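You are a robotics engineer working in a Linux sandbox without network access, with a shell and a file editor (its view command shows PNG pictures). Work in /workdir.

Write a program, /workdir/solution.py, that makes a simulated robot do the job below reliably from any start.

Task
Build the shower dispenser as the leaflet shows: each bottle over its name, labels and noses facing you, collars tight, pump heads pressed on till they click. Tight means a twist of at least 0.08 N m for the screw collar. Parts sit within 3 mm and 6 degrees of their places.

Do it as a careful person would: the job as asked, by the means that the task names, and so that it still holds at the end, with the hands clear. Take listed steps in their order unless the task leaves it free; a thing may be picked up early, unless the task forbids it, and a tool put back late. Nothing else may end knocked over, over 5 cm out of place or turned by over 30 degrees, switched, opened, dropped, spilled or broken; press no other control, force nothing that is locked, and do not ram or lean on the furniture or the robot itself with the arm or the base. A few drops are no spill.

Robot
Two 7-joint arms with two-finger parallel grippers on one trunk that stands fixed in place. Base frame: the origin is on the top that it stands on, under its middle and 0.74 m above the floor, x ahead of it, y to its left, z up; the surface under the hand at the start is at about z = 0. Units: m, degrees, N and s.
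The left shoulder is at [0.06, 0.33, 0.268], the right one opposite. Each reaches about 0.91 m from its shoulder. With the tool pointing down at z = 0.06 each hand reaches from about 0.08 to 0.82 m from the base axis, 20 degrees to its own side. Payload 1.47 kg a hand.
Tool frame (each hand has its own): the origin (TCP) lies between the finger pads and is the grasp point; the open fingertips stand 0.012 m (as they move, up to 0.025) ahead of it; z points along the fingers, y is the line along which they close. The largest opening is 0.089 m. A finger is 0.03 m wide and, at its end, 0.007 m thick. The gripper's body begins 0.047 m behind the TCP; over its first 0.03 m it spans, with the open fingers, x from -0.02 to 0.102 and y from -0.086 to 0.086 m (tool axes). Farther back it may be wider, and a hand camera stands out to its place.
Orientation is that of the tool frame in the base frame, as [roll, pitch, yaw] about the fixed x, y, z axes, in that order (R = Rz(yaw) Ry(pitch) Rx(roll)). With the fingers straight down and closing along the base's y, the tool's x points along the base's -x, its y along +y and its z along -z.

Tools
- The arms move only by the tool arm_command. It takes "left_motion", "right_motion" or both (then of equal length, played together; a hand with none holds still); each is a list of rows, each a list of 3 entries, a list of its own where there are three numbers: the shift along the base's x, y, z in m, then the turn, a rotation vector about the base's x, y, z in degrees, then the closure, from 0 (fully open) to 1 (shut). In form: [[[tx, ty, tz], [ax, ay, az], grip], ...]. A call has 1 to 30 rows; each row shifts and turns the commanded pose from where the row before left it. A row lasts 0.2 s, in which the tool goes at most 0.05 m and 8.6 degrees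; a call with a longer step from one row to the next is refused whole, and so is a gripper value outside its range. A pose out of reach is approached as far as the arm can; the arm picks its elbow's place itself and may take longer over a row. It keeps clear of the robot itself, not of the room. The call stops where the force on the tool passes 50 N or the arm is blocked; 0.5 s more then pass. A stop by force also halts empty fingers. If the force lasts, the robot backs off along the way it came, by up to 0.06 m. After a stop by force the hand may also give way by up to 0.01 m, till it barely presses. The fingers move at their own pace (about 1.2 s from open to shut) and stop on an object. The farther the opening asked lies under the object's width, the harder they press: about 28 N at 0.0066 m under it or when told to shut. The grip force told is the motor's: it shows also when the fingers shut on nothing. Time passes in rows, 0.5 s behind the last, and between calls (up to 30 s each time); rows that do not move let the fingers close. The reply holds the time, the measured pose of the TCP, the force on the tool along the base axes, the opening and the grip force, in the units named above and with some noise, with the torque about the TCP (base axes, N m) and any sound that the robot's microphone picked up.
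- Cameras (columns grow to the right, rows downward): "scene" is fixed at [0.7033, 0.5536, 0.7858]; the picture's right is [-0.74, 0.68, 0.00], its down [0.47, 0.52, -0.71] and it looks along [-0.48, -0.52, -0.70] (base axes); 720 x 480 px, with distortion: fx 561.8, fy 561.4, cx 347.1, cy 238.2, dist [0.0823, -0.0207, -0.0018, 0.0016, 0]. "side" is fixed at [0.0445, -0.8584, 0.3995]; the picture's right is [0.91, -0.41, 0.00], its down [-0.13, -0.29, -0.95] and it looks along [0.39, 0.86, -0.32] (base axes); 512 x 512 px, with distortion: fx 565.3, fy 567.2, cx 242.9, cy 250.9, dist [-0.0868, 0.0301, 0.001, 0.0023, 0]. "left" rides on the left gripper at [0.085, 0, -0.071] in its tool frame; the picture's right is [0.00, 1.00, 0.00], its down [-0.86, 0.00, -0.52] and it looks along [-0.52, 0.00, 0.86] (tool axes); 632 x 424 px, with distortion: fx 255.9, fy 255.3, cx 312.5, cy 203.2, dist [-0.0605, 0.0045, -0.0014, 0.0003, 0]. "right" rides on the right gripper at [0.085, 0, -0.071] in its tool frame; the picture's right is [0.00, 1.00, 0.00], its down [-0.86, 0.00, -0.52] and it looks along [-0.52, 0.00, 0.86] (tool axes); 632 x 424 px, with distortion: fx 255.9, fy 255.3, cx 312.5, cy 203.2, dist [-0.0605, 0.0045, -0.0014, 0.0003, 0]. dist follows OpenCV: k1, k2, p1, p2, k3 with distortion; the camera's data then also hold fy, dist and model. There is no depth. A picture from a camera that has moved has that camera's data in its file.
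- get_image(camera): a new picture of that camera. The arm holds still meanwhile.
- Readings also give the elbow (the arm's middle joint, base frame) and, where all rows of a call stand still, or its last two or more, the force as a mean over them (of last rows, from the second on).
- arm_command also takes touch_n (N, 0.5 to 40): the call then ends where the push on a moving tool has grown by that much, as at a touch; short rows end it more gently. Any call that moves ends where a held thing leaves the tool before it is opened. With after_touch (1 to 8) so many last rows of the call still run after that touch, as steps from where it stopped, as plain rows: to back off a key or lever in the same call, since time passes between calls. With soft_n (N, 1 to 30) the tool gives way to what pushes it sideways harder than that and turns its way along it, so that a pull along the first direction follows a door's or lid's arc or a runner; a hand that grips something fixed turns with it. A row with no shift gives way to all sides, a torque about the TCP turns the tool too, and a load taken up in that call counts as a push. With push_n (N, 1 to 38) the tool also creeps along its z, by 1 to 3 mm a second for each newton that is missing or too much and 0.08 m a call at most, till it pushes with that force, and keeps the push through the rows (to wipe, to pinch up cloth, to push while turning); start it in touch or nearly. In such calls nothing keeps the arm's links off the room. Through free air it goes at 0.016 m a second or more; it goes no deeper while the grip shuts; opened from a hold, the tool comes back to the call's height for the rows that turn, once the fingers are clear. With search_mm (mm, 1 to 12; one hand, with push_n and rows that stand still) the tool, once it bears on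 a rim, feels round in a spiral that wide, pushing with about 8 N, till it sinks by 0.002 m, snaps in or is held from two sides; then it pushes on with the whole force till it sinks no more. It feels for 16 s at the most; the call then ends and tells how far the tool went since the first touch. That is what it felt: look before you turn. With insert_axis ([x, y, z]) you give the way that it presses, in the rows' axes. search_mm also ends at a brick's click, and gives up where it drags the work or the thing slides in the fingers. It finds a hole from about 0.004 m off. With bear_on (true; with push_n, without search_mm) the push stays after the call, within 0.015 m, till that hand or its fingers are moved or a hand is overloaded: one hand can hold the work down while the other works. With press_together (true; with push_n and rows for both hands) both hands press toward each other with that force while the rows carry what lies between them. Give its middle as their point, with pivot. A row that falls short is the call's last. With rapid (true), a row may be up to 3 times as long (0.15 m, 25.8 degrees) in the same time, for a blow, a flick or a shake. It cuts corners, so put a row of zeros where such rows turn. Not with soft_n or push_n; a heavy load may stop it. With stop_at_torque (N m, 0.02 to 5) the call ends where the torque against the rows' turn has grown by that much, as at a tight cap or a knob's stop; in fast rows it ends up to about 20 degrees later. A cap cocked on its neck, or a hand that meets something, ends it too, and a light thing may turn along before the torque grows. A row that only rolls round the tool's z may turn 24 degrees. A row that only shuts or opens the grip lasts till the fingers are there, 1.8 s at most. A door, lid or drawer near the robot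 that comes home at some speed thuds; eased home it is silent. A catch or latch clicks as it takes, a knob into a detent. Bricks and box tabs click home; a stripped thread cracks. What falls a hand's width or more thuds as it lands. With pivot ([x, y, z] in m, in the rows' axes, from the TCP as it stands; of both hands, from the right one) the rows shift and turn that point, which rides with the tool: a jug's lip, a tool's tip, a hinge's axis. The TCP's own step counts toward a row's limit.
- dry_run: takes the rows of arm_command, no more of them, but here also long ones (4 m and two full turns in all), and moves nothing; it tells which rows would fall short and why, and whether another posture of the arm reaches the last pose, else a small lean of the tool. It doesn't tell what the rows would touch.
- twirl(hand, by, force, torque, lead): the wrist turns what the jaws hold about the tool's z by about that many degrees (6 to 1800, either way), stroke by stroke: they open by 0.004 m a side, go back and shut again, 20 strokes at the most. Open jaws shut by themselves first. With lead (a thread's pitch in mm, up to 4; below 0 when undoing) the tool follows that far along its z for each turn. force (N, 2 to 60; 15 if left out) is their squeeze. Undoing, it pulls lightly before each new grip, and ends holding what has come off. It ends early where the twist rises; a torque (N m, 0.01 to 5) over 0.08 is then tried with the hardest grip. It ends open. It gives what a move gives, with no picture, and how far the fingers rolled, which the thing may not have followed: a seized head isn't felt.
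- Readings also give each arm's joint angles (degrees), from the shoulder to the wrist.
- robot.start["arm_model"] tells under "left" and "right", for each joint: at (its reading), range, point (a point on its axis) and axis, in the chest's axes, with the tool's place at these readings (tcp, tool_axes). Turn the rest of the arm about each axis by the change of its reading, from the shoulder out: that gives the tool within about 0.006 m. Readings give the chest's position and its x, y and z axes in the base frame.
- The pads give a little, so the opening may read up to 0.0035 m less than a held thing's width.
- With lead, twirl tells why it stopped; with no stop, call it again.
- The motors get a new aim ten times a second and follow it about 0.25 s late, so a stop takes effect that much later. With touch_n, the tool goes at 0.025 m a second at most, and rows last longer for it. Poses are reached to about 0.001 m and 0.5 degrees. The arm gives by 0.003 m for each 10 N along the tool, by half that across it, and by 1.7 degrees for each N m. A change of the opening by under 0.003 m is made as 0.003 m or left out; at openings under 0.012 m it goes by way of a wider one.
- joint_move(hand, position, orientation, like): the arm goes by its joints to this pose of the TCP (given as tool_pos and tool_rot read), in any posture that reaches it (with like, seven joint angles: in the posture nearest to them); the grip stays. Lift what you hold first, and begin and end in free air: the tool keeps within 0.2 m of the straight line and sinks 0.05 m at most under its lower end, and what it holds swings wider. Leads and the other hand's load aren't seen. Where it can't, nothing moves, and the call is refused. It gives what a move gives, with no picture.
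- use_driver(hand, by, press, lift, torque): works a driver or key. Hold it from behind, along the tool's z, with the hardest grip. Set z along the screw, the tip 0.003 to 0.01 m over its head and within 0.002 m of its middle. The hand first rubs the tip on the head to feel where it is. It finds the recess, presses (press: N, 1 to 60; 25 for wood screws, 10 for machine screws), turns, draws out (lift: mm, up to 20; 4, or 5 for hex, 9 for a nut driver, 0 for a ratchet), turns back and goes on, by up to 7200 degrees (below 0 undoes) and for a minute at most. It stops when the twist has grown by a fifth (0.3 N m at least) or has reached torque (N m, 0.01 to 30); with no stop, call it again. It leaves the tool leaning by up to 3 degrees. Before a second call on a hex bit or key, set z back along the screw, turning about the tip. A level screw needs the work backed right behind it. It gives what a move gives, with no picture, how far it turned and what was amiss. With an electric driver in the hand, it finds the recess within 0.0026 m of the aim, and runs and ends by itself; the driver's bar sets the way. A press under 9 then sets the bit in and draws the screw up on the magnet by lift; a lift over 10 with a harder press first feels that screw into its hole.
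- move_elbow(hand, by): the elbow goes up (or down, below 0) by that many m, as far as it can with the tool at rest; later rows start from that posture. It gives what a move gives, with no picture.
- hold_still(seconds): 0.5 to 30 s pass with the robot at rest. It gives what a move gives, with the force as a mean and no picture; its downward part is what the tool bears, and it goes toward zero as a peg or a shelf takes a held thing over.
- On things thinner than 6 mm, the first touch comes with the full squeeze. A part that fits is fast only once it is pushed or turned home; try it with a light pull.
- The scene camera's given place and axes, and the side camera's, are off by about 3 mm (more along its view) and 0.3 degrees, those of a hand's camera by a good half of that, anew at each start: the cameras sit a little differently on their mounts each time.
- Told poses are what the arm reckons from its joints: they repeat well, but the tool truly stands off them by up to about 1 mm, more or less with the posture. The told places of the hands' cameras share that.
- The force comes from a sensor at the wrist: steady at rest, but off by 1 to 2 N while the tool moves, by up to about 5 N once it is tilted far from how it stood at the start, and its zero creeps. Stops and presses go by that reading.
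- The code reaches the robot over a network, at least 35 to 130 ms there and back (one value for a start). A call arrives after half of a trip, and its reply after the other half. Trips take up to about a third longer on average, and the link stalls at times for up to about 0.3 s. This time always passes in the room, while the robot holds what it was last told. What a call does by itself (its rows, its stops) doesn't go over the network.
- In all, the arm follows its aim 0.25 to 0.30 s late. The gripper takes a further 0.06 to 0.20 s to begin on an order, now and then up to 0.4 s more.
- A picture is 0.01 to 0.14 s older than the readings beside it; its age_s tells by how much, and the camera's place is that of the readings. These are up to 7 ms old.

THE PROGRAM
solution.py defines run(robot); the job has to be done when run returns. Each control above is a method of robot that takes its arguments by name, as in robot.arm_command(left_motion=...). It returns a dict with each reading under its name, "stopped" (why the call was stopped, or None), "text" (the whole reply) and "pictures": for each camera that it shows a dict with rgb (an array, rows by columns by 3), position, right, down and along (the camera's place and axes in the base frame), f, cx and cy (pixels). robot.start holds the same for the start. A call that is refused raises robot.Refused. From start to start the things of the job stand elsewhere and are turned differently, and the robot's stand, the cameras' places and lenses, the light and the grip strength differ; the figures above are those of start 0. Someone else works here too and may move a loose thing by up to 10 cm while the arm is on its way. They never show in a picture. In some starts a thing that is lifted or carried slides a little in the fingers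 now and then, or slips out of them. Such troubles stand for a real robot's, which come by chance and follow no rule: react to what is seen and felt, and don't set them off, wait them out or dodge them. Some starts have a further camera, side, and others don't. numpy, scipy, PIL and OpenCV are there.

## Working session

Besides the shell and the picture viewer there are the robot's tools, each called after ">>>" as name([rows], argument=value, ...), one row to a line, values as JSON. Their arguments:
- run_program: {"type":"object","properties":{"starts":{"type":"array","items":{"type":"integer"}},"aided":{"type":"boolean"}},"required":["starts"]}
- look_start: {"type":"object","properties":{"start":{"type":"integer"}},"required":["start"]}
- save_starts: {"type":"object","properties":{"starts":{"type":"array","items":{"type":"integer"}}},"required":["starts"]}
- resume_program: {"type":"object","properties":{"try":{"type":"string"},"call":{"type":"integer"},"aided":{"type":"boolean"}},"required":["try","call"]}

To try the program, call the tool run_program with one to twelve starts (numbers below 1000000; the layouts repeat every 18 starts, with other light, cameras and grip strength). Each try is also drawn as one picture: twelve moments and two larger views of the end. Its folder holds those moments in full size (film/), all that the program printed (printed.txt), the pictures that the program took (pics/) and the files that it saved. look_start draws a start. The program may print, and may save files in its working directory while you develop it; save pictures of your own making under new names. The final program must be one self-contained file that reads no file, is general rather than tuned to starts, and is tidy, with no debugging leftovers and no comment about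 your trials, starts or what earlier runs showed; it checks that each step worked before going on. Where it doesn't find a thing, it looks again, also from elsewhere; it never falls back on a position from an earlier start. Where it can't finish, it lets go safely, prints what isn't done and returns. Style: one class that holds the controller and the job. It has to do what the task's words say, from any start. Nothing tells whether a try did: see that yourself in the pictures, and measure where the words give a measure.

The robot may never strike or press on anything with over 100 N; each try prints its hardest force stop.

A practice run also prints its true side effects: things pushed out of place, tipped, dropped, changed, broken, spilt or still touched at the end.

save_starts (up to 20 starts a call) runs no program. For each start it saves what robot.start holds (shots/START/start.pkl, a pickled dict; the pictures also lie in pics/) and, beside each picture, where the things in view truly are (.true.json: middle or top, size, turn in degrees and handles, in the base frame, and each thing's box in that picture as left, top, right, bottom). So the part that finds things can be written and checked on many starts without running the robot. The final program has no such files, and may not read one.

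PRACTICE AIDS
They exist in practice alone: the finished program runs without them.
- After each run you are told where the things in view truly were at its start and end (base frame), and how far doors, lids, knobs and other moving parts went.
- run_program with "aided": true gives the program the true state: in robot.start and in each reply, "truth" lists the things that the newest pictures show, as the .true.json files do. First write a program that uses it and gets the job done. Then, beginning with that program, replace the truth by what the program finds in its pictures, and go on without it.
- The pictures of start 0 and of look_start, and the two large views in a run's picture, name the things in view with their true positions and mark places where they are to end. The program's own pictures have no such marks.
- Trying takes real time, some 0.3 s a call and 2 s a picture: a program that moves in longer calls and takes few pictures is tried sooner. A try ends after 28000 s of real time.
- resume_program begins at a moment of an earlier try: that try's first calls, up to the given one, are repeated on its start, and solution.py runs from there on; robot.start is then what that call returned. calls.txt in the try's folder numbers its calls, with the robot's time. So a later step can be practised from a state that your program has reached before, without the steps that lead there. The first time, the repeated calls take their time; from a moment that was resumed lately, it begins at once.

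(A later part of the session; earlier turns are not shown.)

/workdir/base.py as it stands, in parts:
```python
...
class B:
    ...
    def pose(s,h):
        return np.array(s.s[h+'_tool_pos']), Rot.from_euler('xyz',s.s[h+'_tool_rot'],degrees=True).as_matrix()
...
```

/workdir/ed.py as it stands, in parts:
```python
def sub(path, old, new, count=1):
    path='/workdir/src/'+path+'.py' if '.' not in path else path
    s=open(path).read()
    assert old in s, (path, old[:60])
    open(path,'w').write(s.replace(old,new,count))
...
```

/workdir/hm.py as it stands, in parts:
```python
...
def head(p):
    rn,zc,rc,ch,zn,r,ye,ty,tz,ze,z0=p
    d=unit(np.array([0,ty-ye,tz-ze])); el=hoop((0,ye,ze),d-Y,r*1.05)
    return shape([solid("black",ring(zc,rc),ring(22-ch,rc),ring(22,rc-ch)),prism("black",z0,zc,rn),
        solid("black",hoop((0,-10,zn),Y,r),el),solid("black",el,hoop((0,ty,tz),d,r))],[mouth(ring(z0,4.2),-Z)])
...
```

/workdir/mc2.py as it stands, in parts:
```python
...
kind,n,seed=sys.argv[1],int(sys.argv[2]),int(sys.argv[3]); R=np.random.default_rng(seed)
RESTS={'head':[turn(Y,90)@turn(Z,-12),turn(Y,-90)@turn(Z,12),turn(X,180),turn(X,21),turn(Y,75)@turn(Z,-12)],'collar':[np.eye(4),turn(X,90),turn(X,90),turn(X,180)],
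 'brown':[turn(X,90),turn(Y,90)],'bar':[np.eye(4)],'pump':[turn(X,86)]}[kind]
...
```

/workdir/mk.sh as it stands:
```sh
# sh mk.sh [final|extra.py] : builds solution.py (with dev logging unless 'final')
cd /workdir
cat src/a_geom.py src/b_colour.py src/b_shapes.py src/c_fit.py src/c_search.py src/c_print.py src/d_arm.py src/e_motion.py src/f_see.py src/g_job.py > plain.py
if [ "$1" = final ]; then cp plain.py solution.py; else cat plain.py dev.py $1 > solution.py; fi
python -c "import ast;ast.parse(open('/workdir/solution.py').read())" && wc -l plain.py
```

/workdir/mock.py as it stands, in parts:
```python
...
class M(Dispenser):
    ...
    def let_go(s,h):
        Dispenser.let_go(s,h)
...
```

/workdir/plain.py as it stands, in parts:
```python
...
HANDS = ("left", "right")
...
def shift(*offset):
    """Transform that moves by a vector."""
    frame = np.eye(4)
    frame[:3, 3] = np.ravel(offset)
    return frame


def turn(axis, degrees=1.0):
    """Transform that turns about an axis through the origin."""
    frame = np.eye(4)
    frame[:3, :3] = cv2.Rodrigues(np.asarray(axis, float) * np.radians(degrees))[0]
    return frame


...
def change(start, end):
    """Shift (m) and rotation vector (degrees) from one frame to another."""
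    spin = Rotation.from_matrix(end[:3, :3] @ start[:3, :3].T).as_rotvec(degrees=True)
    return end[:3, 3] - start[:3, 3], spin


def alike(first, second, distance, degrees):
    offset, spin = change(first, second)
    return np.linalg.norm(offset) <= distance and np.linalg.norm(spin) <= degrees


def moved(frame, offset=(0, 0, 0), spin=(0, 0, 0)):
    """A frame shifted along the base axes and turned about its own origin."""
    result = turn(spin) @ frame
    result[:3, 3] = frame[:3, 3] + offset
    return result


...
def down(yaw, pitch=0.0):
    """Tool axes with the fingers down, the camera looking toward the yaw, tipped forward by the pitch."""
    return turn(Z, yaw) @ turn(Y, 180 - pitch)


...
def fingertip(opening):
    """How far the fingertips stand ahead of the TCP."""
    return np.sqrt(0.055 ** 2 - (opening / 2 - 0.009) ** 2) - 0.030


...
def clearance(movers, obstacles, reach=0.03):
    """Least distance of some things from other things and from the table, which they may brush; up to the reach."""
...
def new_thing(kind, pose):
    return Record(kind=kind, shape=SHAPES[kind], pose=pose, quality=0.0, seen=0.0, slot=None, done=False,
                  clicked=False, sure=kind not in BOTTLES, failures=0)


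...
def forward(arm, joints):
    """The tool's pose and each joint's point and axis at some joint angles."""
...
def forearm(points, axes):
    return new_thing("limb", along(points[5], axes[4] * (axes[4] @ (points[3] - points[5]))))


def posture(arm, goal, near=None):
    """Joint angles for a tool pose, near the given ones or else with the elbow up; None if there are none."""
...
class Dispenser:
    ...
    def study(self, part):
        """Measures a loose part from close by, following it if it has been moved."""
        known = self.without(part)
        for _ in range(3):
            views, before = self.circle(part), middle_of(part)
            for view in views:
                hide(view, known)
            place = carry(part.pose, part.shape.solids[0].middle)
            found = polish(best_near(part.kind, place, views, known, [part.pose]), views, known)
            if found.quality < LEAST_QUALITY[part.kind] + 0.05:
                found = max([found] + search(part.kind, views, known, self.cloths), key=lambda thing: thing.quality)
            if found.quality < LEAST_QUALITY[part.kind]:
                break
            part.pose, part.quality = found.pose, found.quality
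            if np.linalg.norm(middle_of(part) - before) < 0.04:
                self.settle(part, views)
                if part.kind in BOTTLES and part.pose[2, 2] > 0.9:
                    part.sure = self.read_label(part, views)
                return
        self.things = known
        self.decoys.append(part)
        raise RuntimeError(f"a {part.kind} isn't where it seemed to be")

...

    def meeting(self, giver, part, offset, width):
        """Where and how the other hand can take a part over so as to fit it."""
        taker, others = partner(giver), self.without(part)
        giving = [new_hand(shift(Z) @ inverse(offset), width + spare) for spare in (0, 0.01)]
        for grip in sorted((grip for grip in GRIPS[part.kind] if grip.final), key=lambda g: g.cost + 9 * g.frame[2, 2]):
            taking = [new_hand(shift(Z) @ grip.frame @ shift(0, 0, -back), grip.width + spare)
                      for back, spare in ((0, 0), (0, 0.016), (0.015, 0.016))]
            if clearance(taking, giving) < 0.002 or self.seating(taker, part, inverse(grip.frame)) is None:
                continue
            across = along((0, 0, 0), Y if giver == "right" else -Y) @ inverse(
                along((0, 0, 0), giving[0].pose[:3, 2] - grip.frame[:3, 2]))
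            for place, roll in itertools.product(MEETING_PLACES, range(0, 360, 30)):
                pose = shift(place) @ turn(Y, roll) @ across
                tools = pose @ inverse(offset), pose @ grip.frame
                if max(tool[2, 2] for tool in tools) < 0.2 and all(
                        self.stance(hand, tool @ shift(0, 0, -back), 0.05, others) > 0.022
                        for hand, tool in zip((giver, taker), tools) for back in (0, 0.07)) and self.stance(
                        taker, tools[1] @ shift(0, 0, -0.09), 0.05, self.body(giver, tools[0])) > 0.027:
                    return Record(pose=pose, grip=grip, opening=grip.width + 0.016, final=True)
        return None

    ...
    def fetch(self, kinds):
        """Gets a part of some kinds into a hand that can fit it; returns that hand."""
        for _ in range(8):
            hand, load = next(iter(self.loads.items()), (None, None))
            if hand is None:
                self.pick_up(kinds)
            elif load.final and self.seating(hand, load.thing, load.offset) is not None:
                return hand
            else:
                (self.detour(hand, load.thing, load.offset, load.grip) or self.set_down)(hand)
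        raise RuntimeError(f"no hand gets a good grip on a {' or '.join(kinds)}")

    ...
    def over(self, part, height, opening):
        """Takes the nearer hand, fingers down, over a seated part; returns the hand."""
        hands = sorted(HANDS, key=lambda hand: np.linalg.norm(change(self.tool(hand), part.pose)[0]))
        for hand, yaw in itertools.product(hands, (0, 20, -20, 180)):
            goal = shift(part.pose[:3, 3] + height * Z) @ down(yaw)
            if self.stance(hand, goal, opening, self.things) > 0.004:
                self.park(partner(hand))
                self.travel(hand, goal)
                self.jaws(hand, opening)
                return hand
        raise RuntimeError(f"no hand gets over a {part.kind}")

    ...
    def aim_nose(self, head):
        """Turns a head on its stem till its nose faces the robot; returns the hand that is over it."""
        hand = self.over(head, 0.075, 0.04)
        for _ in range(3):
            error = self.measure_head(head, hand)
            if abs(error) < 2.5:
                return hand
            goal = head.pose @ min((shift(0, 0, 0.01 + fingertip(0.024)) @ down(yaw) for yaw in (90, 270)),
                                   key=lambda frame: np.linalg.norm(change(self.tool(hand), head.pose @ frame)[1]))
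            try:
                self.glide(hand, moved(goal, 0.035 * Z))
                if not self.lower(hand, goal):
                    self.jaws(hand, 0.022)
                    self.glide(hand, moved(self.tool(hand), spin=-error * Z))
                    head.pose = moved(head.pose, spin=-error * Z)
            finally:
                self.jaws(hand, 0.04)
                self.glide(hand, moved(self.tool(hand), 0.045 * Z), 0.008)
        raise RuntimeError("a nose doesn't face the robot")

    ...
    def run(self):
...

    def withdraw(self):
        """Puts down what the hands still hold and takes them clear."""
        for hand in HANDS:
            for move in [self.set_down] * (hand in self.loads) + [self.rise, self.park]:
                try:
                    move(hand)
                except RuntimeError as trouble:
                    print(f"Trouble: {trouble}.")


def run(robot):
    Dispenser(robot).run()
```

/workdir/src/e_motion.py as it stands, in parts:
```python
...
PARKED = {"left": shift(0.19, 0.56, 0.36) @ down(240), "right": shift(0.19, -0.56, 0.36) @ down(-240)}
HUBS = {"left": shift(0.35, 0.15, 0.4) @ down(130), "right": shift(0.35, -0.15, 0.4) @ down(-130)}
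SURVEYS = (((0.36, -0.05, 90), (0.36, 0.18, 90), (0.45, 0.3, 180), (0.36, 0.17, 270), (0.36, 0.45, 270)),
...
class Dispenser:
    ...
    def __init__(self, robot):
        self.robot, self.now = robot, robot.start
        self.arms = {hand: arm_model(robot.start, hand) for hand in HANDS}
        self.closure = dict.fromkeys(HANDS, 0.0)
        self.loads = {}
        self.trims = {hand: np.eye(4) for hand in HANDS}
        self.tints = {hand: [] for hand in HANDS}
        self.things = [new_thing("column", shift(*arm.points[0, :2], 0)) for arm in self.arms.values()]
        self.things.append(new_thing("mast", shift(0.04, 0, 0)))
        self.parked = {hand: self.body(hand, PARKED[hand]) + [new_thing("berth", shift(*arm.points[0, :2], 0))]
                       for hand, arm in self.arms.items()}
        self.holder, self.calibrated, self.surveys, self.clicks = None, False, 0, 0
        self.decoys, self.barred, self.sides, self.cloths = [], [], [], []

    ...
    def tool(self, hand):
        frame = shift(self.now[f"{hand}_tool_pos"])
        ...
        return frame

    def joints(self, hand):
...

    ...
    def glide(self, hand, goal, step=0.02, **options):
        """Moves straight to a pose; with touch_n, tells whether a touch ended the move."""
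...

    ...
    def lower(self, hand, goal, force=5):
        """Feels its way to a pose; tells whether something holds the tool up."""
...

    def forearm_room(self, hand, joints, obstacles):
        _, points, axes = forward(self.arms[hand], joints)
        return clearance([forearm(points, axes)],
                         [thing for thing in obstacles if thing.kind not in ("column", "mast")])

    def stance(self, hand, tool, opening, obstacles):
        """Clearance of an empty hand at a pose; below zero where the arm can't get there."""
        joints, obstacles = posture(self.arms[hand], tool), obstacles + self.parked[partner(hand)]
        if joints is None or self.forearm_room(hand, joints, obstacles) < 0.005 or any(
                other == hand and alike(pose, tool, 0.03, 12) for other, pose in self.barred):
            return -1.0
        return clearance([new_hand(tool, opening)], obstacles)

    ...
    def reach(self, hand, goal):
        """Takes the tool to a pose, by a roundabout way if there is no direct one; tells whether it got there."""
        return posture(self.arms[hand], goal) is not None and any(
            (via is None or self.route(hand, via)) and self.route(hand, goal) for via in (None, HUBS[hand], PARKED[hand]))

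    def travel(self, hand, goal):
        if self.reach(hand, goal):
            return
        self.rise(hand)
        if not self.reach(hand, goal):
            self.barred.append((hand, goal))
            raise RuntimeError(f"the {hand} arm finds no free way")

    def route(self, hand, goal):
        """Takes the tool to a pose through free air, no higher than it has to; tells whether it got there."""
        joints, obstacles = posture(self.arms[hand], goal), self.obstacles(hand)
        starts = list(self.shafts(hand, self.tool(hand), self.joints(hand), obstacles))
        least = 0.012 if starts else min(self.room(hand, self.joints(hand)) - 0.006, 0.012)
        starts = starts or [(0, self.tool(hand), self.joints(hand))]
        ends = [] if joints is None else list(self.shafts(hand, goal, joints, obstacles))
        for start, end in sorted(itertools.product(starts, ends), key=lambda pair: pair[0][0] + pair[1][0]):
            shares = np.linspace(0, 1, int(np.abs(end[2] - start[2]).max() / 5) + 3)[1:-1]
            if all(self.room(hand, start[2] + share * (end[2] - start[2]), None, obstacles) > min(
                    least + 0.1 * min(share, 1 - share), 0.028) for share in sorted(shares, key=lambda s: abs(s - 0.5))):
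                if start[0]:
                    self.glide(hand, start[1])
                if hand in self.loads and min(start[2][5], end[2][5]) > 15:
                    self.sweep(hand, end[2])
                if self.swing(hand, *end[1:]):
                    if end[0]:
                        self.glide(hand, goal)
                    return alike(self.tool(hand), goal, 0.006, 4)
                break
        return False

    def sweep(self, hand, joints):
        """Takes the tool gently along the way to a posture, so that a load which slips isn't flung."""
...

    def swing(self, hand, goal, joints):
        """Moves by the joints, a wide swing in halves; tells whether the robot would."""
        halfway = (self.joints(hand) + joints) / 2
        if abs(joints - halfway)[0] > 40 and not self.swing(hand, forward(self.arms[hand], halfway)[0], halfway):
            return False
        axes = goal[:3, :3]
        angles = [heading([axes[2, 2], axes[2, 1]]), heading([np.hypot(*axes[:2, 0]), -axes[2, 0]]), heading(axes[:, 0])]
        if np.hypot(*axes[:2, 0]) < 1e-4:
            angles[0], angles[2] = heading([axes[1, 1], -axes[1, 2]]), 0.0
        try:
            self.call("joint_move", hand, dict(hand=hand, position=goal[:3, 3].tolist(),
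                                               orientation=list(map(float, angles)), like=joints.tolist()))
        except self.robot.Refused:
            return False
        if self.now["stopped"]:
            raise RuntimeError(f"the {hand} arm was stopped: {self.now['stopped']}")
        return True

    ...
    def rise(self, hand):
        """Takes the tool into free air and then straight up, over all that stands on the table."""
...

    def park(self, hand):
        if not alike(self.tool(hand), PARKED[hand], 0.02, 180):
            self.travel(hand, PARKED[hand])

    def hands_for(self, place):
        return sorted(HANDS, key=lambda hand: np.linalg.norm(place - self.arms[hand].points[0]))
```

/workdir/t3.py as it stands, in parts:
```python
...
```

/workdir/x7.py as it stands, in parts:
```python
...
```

View /tmp/plan.png

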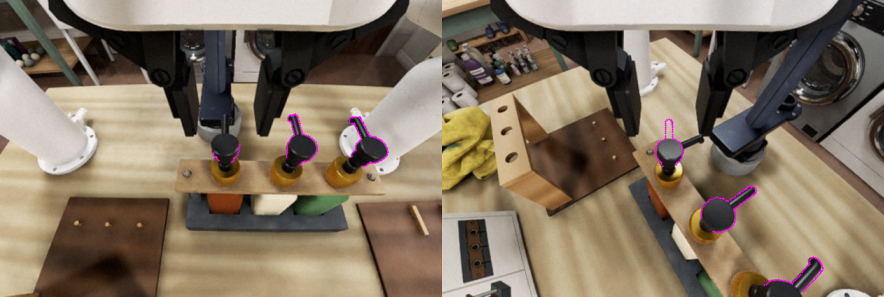

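```bash
cd /workdir; cp -r src /tmp/src_023; cat > ta.py <<'E'
from ed import *
between('e_motion','    def forearm_room(self','    def stance(self','''    def forearm_room(self, hand, joints, obstacles):
        """Clearance of a forearm; the robot lets it pass close by its mast, but no closer."""
        limb = [forearm(*forward(self.arms[hand], joints)[1:])]
        if clearance(limb, [self.mast]) < 0.005:
            return -1.0
        return clearance(limb, [thing for thing in obstacles if thing.kind not in ("column", "mast")])

''')
sub('e_motion','''        self.things = [new_thing("column", shift(*arm.points[0, :2], 0)) for arm in self.arms.values()]
        self.things.append(new_thing("mast", shift(0.04, 0, 0)))
''','''        self.mast = new_thing("mast", shift(0.04, 0, 0))
        self.things = [new_thing("column", shift(*arm.points[0, :2], 0)) for arm in self.arms.values()] + [self.mast]
''')
sub('e_motion','''        self.rise(hand)
        if not self.reach(hand, goal):
''','''        self.rise(hand)
        self.glide(hand, moved(self.tool(hand), max(0.38 - self.tool(hand)[0, 3], 0) * (X + 0.4 * Z)))
        if not self.reach(hand, goal):
''')
sub('e_motion','''                if hand in self.loads and min(start[2][5], end[2][5]) > 15:
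                    self.sweep(hand, end[2])
''','')
between('e_motion','    def swing(self','        axes = goal[:3, :3]','''    def swing(self, hand, goal, joints):
        """Moves by the joints, a wide swing in stages; tells whether the robot would."""
        gently = hand in self.loads and min(self.joints(hand)[5], joints[5]) > 15
        count = int(abs(joints - self.joints(hand))[0] / (40 if gently else 80)) + 1
        for stage, between in enumerate(np.linspace(self.joints(hand), joints, count + 1)[1:], 1):
            if gently:
                self.sweep(hand, between)
            if not self.take_posture(hand, goal if stage == count else forward(self.arms[hand], between)[0], between):
                return False
        return True

    def take_posture(self, hand, goal, joints):
''')
between('e_motion','    def park(self','    def hands_for','''    def park(self, hand):
        """Takes a hand out of the way; with a load it stays well over the table."""
        place = (WAITING if hand in self.loads else PARKED)[hand]
        if not alike(self.tool(hand), place, 0.02, 180):
            self.travel(hand, place)

''')
sub('e_motion','''        return posture(self.arms[hand], goal) is not None and any(
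            (via is None or self.route(hand, via)) and self.route(hand, goal) for via in (None, HUBS[hand], PARKED[hand]))
''','''        vias = None, HUBS[hand], (WAITING if hand in self.loads else PARKED)[hand]
        return posture(self.arms[hand], goal) is not None and any(
            (via is None or self.route(hand, via)) and self.route(hand, goal) for via in vias)
''')
sub('e_motion','''HUBS = {''','''WAITING = {"left": shift(0.32, 0.4, 0.37) @ down(190), "right": shift(0.32, -0.4, 0.37) @ down(-190)}
HUBS = {''')
sub('g_job','''        for _ in range(8):
            hand, load = next''','''        for _ in range(13):
            hand, load = next''')
sub('g_job','''        for hand, yaw in itertools.product(hands, (0, 20, -20, 180)):
            goal = shift(part.pose[:3, 3] + height * Z) @ down(yaw)
            if self.stance(hand, goal, opening, self.things) > 0.004:
''','''        for hand, yaw in itertools.product(hands, (0, 20, -20, 45, -45, 70, -70, 135, -135)):
            goal = shift(part.pose[:3, 3] + height * Z) @ down(yaw)
            if all(self.stance(hand, moved(goal, rise * Z), opening, self.things) > least for rise, least in ((0, 0.004), (0.08, 0.02))):
''')
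sub('g_job','''        hand = self.over(head, 0.075, 0.04)
        for _ in range(3):
            error''','''        for _ in range(3):
            hand = self.over(head, 0.075, 0.04)
            error''')
E
python ta.py; cat ed.py; grep -n "def clearance" -A14 src/*.py; grep -n "twirl" runs/023_start137/log.txt | sed 's/F \[[^]]*\]//; s/  */ /g' | cut -c1-330 | head -8
```

```text
def sub(path, old, new, count=1):
    path='/workdir/src/'+path+'.py' if '.' not in path else path
    s=open(path).read()
    assert old in s, (path, old[:60])
    open(path,'w').write(s.replace(old,new,count))
def between(path, a, b, new):
    path='/workdir/src/'+path+'.py' if '.' not in path else path
    s=open(path).read(); i=s.index(a); j=s.index(b,i) if b else len(s)
    open(path,'w').write(s[:i]+new+s[j:])
src/b_shapes.py:138:def clearance(movers, obstacles, reach=0.03):
src/b_shapes.py-139-    """Least distance of some things from other things and from the table, which they may brush; up to the reach."""
src/b_shapes.py-140-    least = reach
src/b_shapes.py-141-    for mover in movers:
src/b_shapes.py-142-        skin = carry(mover.pose, mover.shape.skin)
src/b_shapes.py-143-        least = min(least, skin[:, 2].min() + 0.0015)
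src/b_shapes.py-144-        for other in obstacles:
src/b_shapes.py-145-            if np.linalg.norm(middle_of(other) - middle_of(mover)) < other.shape.radius + mover.shape.radius + least:
src/b_shapes.py-146-                ahead = gap([other], skin, reach).min()
src/b_shapes.py-147-                least = min(least, ahead)
src/b_shapes.py-148-                if ahead < reach:
src/b_shapes.py-149-                    least = min(least, gap([mover], carry(other.pose, other.shape.skin), reach).min())
src/b_shapes.py-150-            if least < -0.004:
src/b_shapes.py-151-                return least
src/b_shapes.py-152-    return least
761: 550 1226 > twirl left collar [183.6 147.2 147.7] y-91.1 t0.0 q0.54 1300
764: 553 1298 . twirl l {'by': 1040.262956924857, 'force': 15, 'torque': 0.15, 'lead': 3.0} p [182.7 148.3 158.9] o 47.4 fingers rolled: 1000.0 | strokes: 7
770: 556 1300 > twirl left collar [182.4 147.4 142.6] y-91.1 t0.1 q0.54 1300
773: 559 1330 . twirl l {'by': 437.4337398197694, 'force': 15, 'torque': 0.15, 'lead': 3.0} p [182.2 147.1 161.1] o 47.4 the twist at the wrist rose to the torque asked for fingers rolled: 91.0 | strokes: 3
838: 605 1410 > twirl right collar [182.8 80.9 146.8] y-91.1 t0.0 q0.45 1300
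841: 608 1472 . twirl r {'by': 938.1954329532673, 'force': 15, 'torque': 0.15, 'lead': 3.0} p [180.1 81.7 159.5] o 48.1 fingers rolled: 938.0 | strokes: 6
847: 611 1474 > twirl right collar [181.1 81.5 143.8] y-91.1 t0.0 q0.45 1300
850: 614 1505 . twirl r {'by': 570.6786127974597, 'force': 15, 'torque': 0.15, 'lead': 3.0} p [180.7 81.8 160.9] o 48.5 the twist at the wrist rose to the torque asked for fingers rolled: 150.0 | strokes: 3
```

```bash
cd /workdir; cat > ta.py <<'E'
from ed import *
sub('g_job','''            goal = head.pose @ min((shift(0, 0, 0.01 + fingertip(0.024)) @ down(yaw) for yaw in (90, 270)),
                                   key=lambda frame: np.linalg.norm(change(self.tool(hand), head.pose @ frame)[1]))
''','''            goal = max((head.pose @ shift(0, 0, 0.01 + fingertip(0.024)) @ down(yaw) for yaw in (90, 270)), key=lambda pose: (
                self.stance(hand, pose, 0.04, [self.mast]) > 0.004, pose[:3, 0] @ self.tool(hand)[:3, 0]))
''')
between('g_job','    def withdraw(self','\n\ndef run(robot)','''    def withdraw(self):
        """Puts down what the hands still hold and takes them clear."""
        for hand, move in itertools.product(HANDS, (self.set_down, self.lay_down, self.rise, self.park)):
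            try:
                if hand in self.loads or move in (self.rise, self.park):
                    move(hand)
            except RuntimeError as trouble:
                print(f"Trouble: {trouble}.")
''')
sub('g_job','''    def meeting(self,''','''    def lay_down(self, hand):
        """Lowers what a hand holds, just where it is, till it rests on something."""
        self.lower(hand, moved(self.tool(hand), -self.tool(hand)[2, 3] * Z), 4)
        self.let_go(hand)

    def meeting(self,''')
sub('mc2.py',"turn(Y,75)@turn(Z,-12)],","turn(Y,75)@turn(Z,-12)] if seed<100 else [turn(X,-76),turn(X,-78),turn(X,-74)],")
E
python ta.py; sh mk.sh x7.py; cat mock.py | head -70; cat m.sh
```

```text
2026 plain.py
import sys,time
from core import *
class Fake:
    class Refused(Exception): pass
    def __init__(s):
        s.start=pickle.load(open('/workdir/shots/0/start.pkl','rb')); s.now=dict(s.start); s.arms={h:arm_model(s.start,h) for h in HANDS}; s.t=0
    def put(s,h,T,j):
        s.now=dict(s.now); s.now[h+'_tool_pos']=T[:3,3].copy(); s.now[h+'_tool_rot']=Rotation.from_matrix(T[:3,:3]).as_euler('xyz',degrees=True); s.now[h+'_joint angles']=j; s.now['stopped']=None; s.now['text']='heard: click'
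    def tool(s,h):
        T=shift(s.now[h+'_tool_pos']); T[:3,:3]=Rotation.from_euler('xyz',s.now[h+'_tool_rot'],degrees=True).as_matrix(); return T
    def arm_command(s,**k):
        h='left' if 'left_motion' in k else 'right'; T=s.tool(h); j=np.array(s.now[h+'_joint angles'],float)
        for o,sp,g in k[h+'_motion']:
            T=moved(T,o,sp); j2=posture(s.arms[h],T,j); s.t+=.2
            if j2 is None: s.bad=getattr(s,'bad',0)+1
            else: j=j2
        s.put(h,T,j); s.now[h+'_opening']=max(.089*(1-g),s.width); s.t+=.7; return s.now
    def joint_move(s,hand,position,orientation,like):
        T=shift(position); T[:3,:3]=Rotation.from_euler('xyz',orientation,degrees=True).as_matrix(); s.t+=1+abs(np.array(like)-s.now[hand+'_joint angles']).max()/55; s.put(hand,T,np.array(like)); return s.now
    def twirl(s,**k): s.now['stopped']='twist'; s.t+=60; return s.now
    width=0
class M(Dispenser):
    def picture(s,h): s.robot.t+=2; return Record(hand=h,camera=s.tool(h)@shift(CAMERA_PLACE),arms=[])
    def measure(s,t,*a,**k):
        if t.kind=='collar' and t.slot is not None: t.pose[2,3]=COLLAR_TIGHT
        return True
    def check_load(s,*a,**k): pass
    def survey(s):
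        if s.surveys: raise SystemError('resurvey')
        for h in HANDS: s.rise(h)
        for k in (0,1):
          for hand, side in zip(HANDS, (1, -1)): assert len(s.look_from(hand, [shift(x, side * y, .36) @ down(side * yaw) for x, y, yaw in SURVEYS[k]]))==5
        s.sides=[-.55,.55]; s.park('right'); s.things+=s.T; s.holder=[t for t in s.T if t.kind=='holder'][0]; s.surveys=1
        for h in HANDS: s.circle(s.holder,[h])
    def study(s,p): s.circle(p); s.say+=" ?"*(p.kind in ("collar","head") and not any(t.done for t in s.things)); p.sure=p.kind not in BOTTLES or p.pose[2,2]>.9
    def close_on(s,h,p,w): s.robot.width=w.grip.width; Dispenser.close_on(s,h,p,w); s.robot.width=0; s.robot.width=min(w.grip.width,.013)
    def let_go(s,h):
        Dispenser.let_go(s,h)
    def slide_holder(s,path):
        s.robot.width=.083; h,f,c=s.holder_grip(path); s.say+=f' H{h[0]}{c}/{len(path)}'; Dispenser.slide_holder(s,path); s.robot.width=0
    def way_to_grip(s,p):
        t0=time.time(); w=Dispenser.way_to_grip(s,p); s.say+=(f" {p.kind[:2]}{w.hand[0].upper()}{w.cost:.0f}"+('' if w.final else '*') if w else f' {p.kind[:2]}NONE')+(f'[{time.time()-t0:.0f}s]' if time.time()-t0>3 else ''); return w
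    def set_down(s,h):
        p=s.loads[h].thing; r=s.loads[h].grip.rest; Dispenser.set_down(s,h); p.pose[2,3]=0 if r is None else r[2,3]; s.say+='s' if r is None else 'P'
if __name__=='__main__':
  for n in map(int,sys.argv[1:]):
    m=M(Fake()); m.T=fitted(n)[0]; m.say=''; t0=time.time()
    try: m.run()
    except SystemError: pass
    print(n,m.say,f'bad {getattr(m.robot,"bad",0)} sim {m.robot.t:.0f} cpu {time.time()-t0:.0f}',flush=True)
(python t1.py 22 23 28 29 33 > /tmp/a 2>&1) & (python t1.py 24 30 31 32 35 > /tmp/b 2>&1); wait; cat /tmp/a /tmp/b | sed 's/np.float64//g;s/ near \[\]//' | grep -v "is built" | cut -c1-270
```

```bash
cd /workdir; (timeout 500 python mc2.py head 5 100 023_start129 023_start134 2>&1 | cut -c1-200 | tail -14) 
```

```text
head bad 0 of 10
```

```bash
cd /workdir; for r in 133 137; do grep "RAKE\|< study" runs/023_start$r/log.txt | head -6 | sed 's/  */ /g' | cut -c1-140; done; timeout 560 sh m.sh | grep -v '^  '
```

```text
 53 119 < study cpu3 collar [ 290.8 -300.9 18.4] y43.2 t0.0 q0.52 ERR [-0.2 0.1 -0.6] dy0.0 truetilt 0 
 53 119 RAKE [-35.4 -35.4 0. ] [ 4.5 7. -5.5]
 81 194 < study cpu3 collar [ 290.6 -300.8 18.6] y119.1 t0.0 q0.56 ERR [-0.4 0.2 -0.4] dy0.0 truetilt 0 
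 91 211 < study cpu3 head [ 194.6 -158. 18.2] y-78.5 t0.0 q0.65 ERR [-0.4 -0. -0.8] dy0.5 truetilt 0 
 91 211 RAKE [-50. 0. 0.] [ 3.2 -1.9 -9.3]
 108 259 < study cpu3 head [ 141.4 -157.8 10.4] y-64.4 t0.0 q0.73 ERR [ 0.4 0.2 -0.6] dy-0.4 truetilt 0 
 52 113 < study cpu3 collar [ 291.3 -128.6 18.6] y-54.0 t0.0 q0.55 ERR [ 0.3 0.4 -0.4] dy0.0 truetilt 0 
 52 113 RAKE [-50. 0. 0.] [ 7.7 -0.3 -6.4]
 80 189 < study cpu5 collar [ 241. -130.3 18.5] y-13.4 t0.0 q0.45 ERR [ 0. 0.7 -0.5] dy0.0 truetilt 0 
 115 272 < study cpu3 collar [ 362.1 -287.6 15.2] y156.9 t19.2 q0.48 ERR [ 0.1 0.4 -0.8] dy0.0 truetilt 18 
 170 426 < study cpu3 brown [374.2 340. 66.7] y164.7 t0.0 q0.56 ERR [ 0.2 0. -1.3] dy-0.3 truetilt 0 
 233 597 < study cpu3 brown [300.1 115. 66.7] y-1.5 t0.0 q0.63 ERR [ 0.1 -0. -1.3] dy-1.5 truetilt 0 
22  Hr3/3 grL0 brL0 crL7*s crL0 baL2 puR1 puR0 puR0 coR5[7s] coR3[4s] coR1 heR1 heR2 heR18*[8s]P heR5* bad 22 sim 1565 cpu 96
23  ? Hr18/18 ? grL0 crL0 brL0 baL3 puR1 puR0 puR0 coR3[4s] coR2 coR4[3s] heR1 heR1 heR21*[3s]P heR7*[3s] bad 0 sim 1546 cpu 176
28  Hr7/7 crL0 grL18*P grR10*s grL0 brL8*s brR0 baL1 puR0 puR0 puR1 coR2 coR2 coR7*[5s]s coR0 heR2 heR1 heR2 bad 0 sim 1678 cpu 93
29  Hl5/5 brL2 crL1 grL10*s grL0 baL3 puR0 puR0 puR0 coR3[4s] coR3 coR4 heR1 heR2 heR2 bad 0 sim 1477 cpu 67
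33  ? Hl6/6 ? brL0 grL0 crL0 baL3 puR1 puR1 puR0 coR3[4s] coR2 coR3 heR20*[11s]P heR0 heR1 heR2 bad 0 sim 1523 cpu 126
24  ? Hr14/14 ? grL0 crL0 brL9*s brL0 baL1 puR1 puR0 puR0 coR2 coR2 coR4 heR1 heR1 heR22*P heR6* bad 0 sim 1612 cpu 104
30  Hr25/25 brL0 grL0 crL0 baL1 puR1 puR1 puR1 coR1 coR2 coR3[3s] heR3 heR3 heR5* bad 0 sim 1488 cpu 105
31  Hl16/16 grL0 crL0 brL0 baL1 puR1 puR0 puR0 coR3[4s] coR2 coR1 heR2 heR1 heR6* bad 0 sim 1451 cpu 71
32  Hr19/19 crL0 grL6*s grL0 brL8*s brR0 baL1 puR0 puR0 puR0 coR4[4s] coR2 coR3[3s] heR1 heR1 heR1 bad 0 sim 1557 cpu 111
35  Hr8/8 crL0 brL0 grL0 baL1 puR1 puR0 puR1 coR2[4s] coR2 coR2 heR2 heR1 heR5* bad 0 sim 1470 cpu 101
```

```bash
cd /workdir; head -4 x7.py > x8.py; sh mk.sh x8.py
```

```text
2026 plain.py
```

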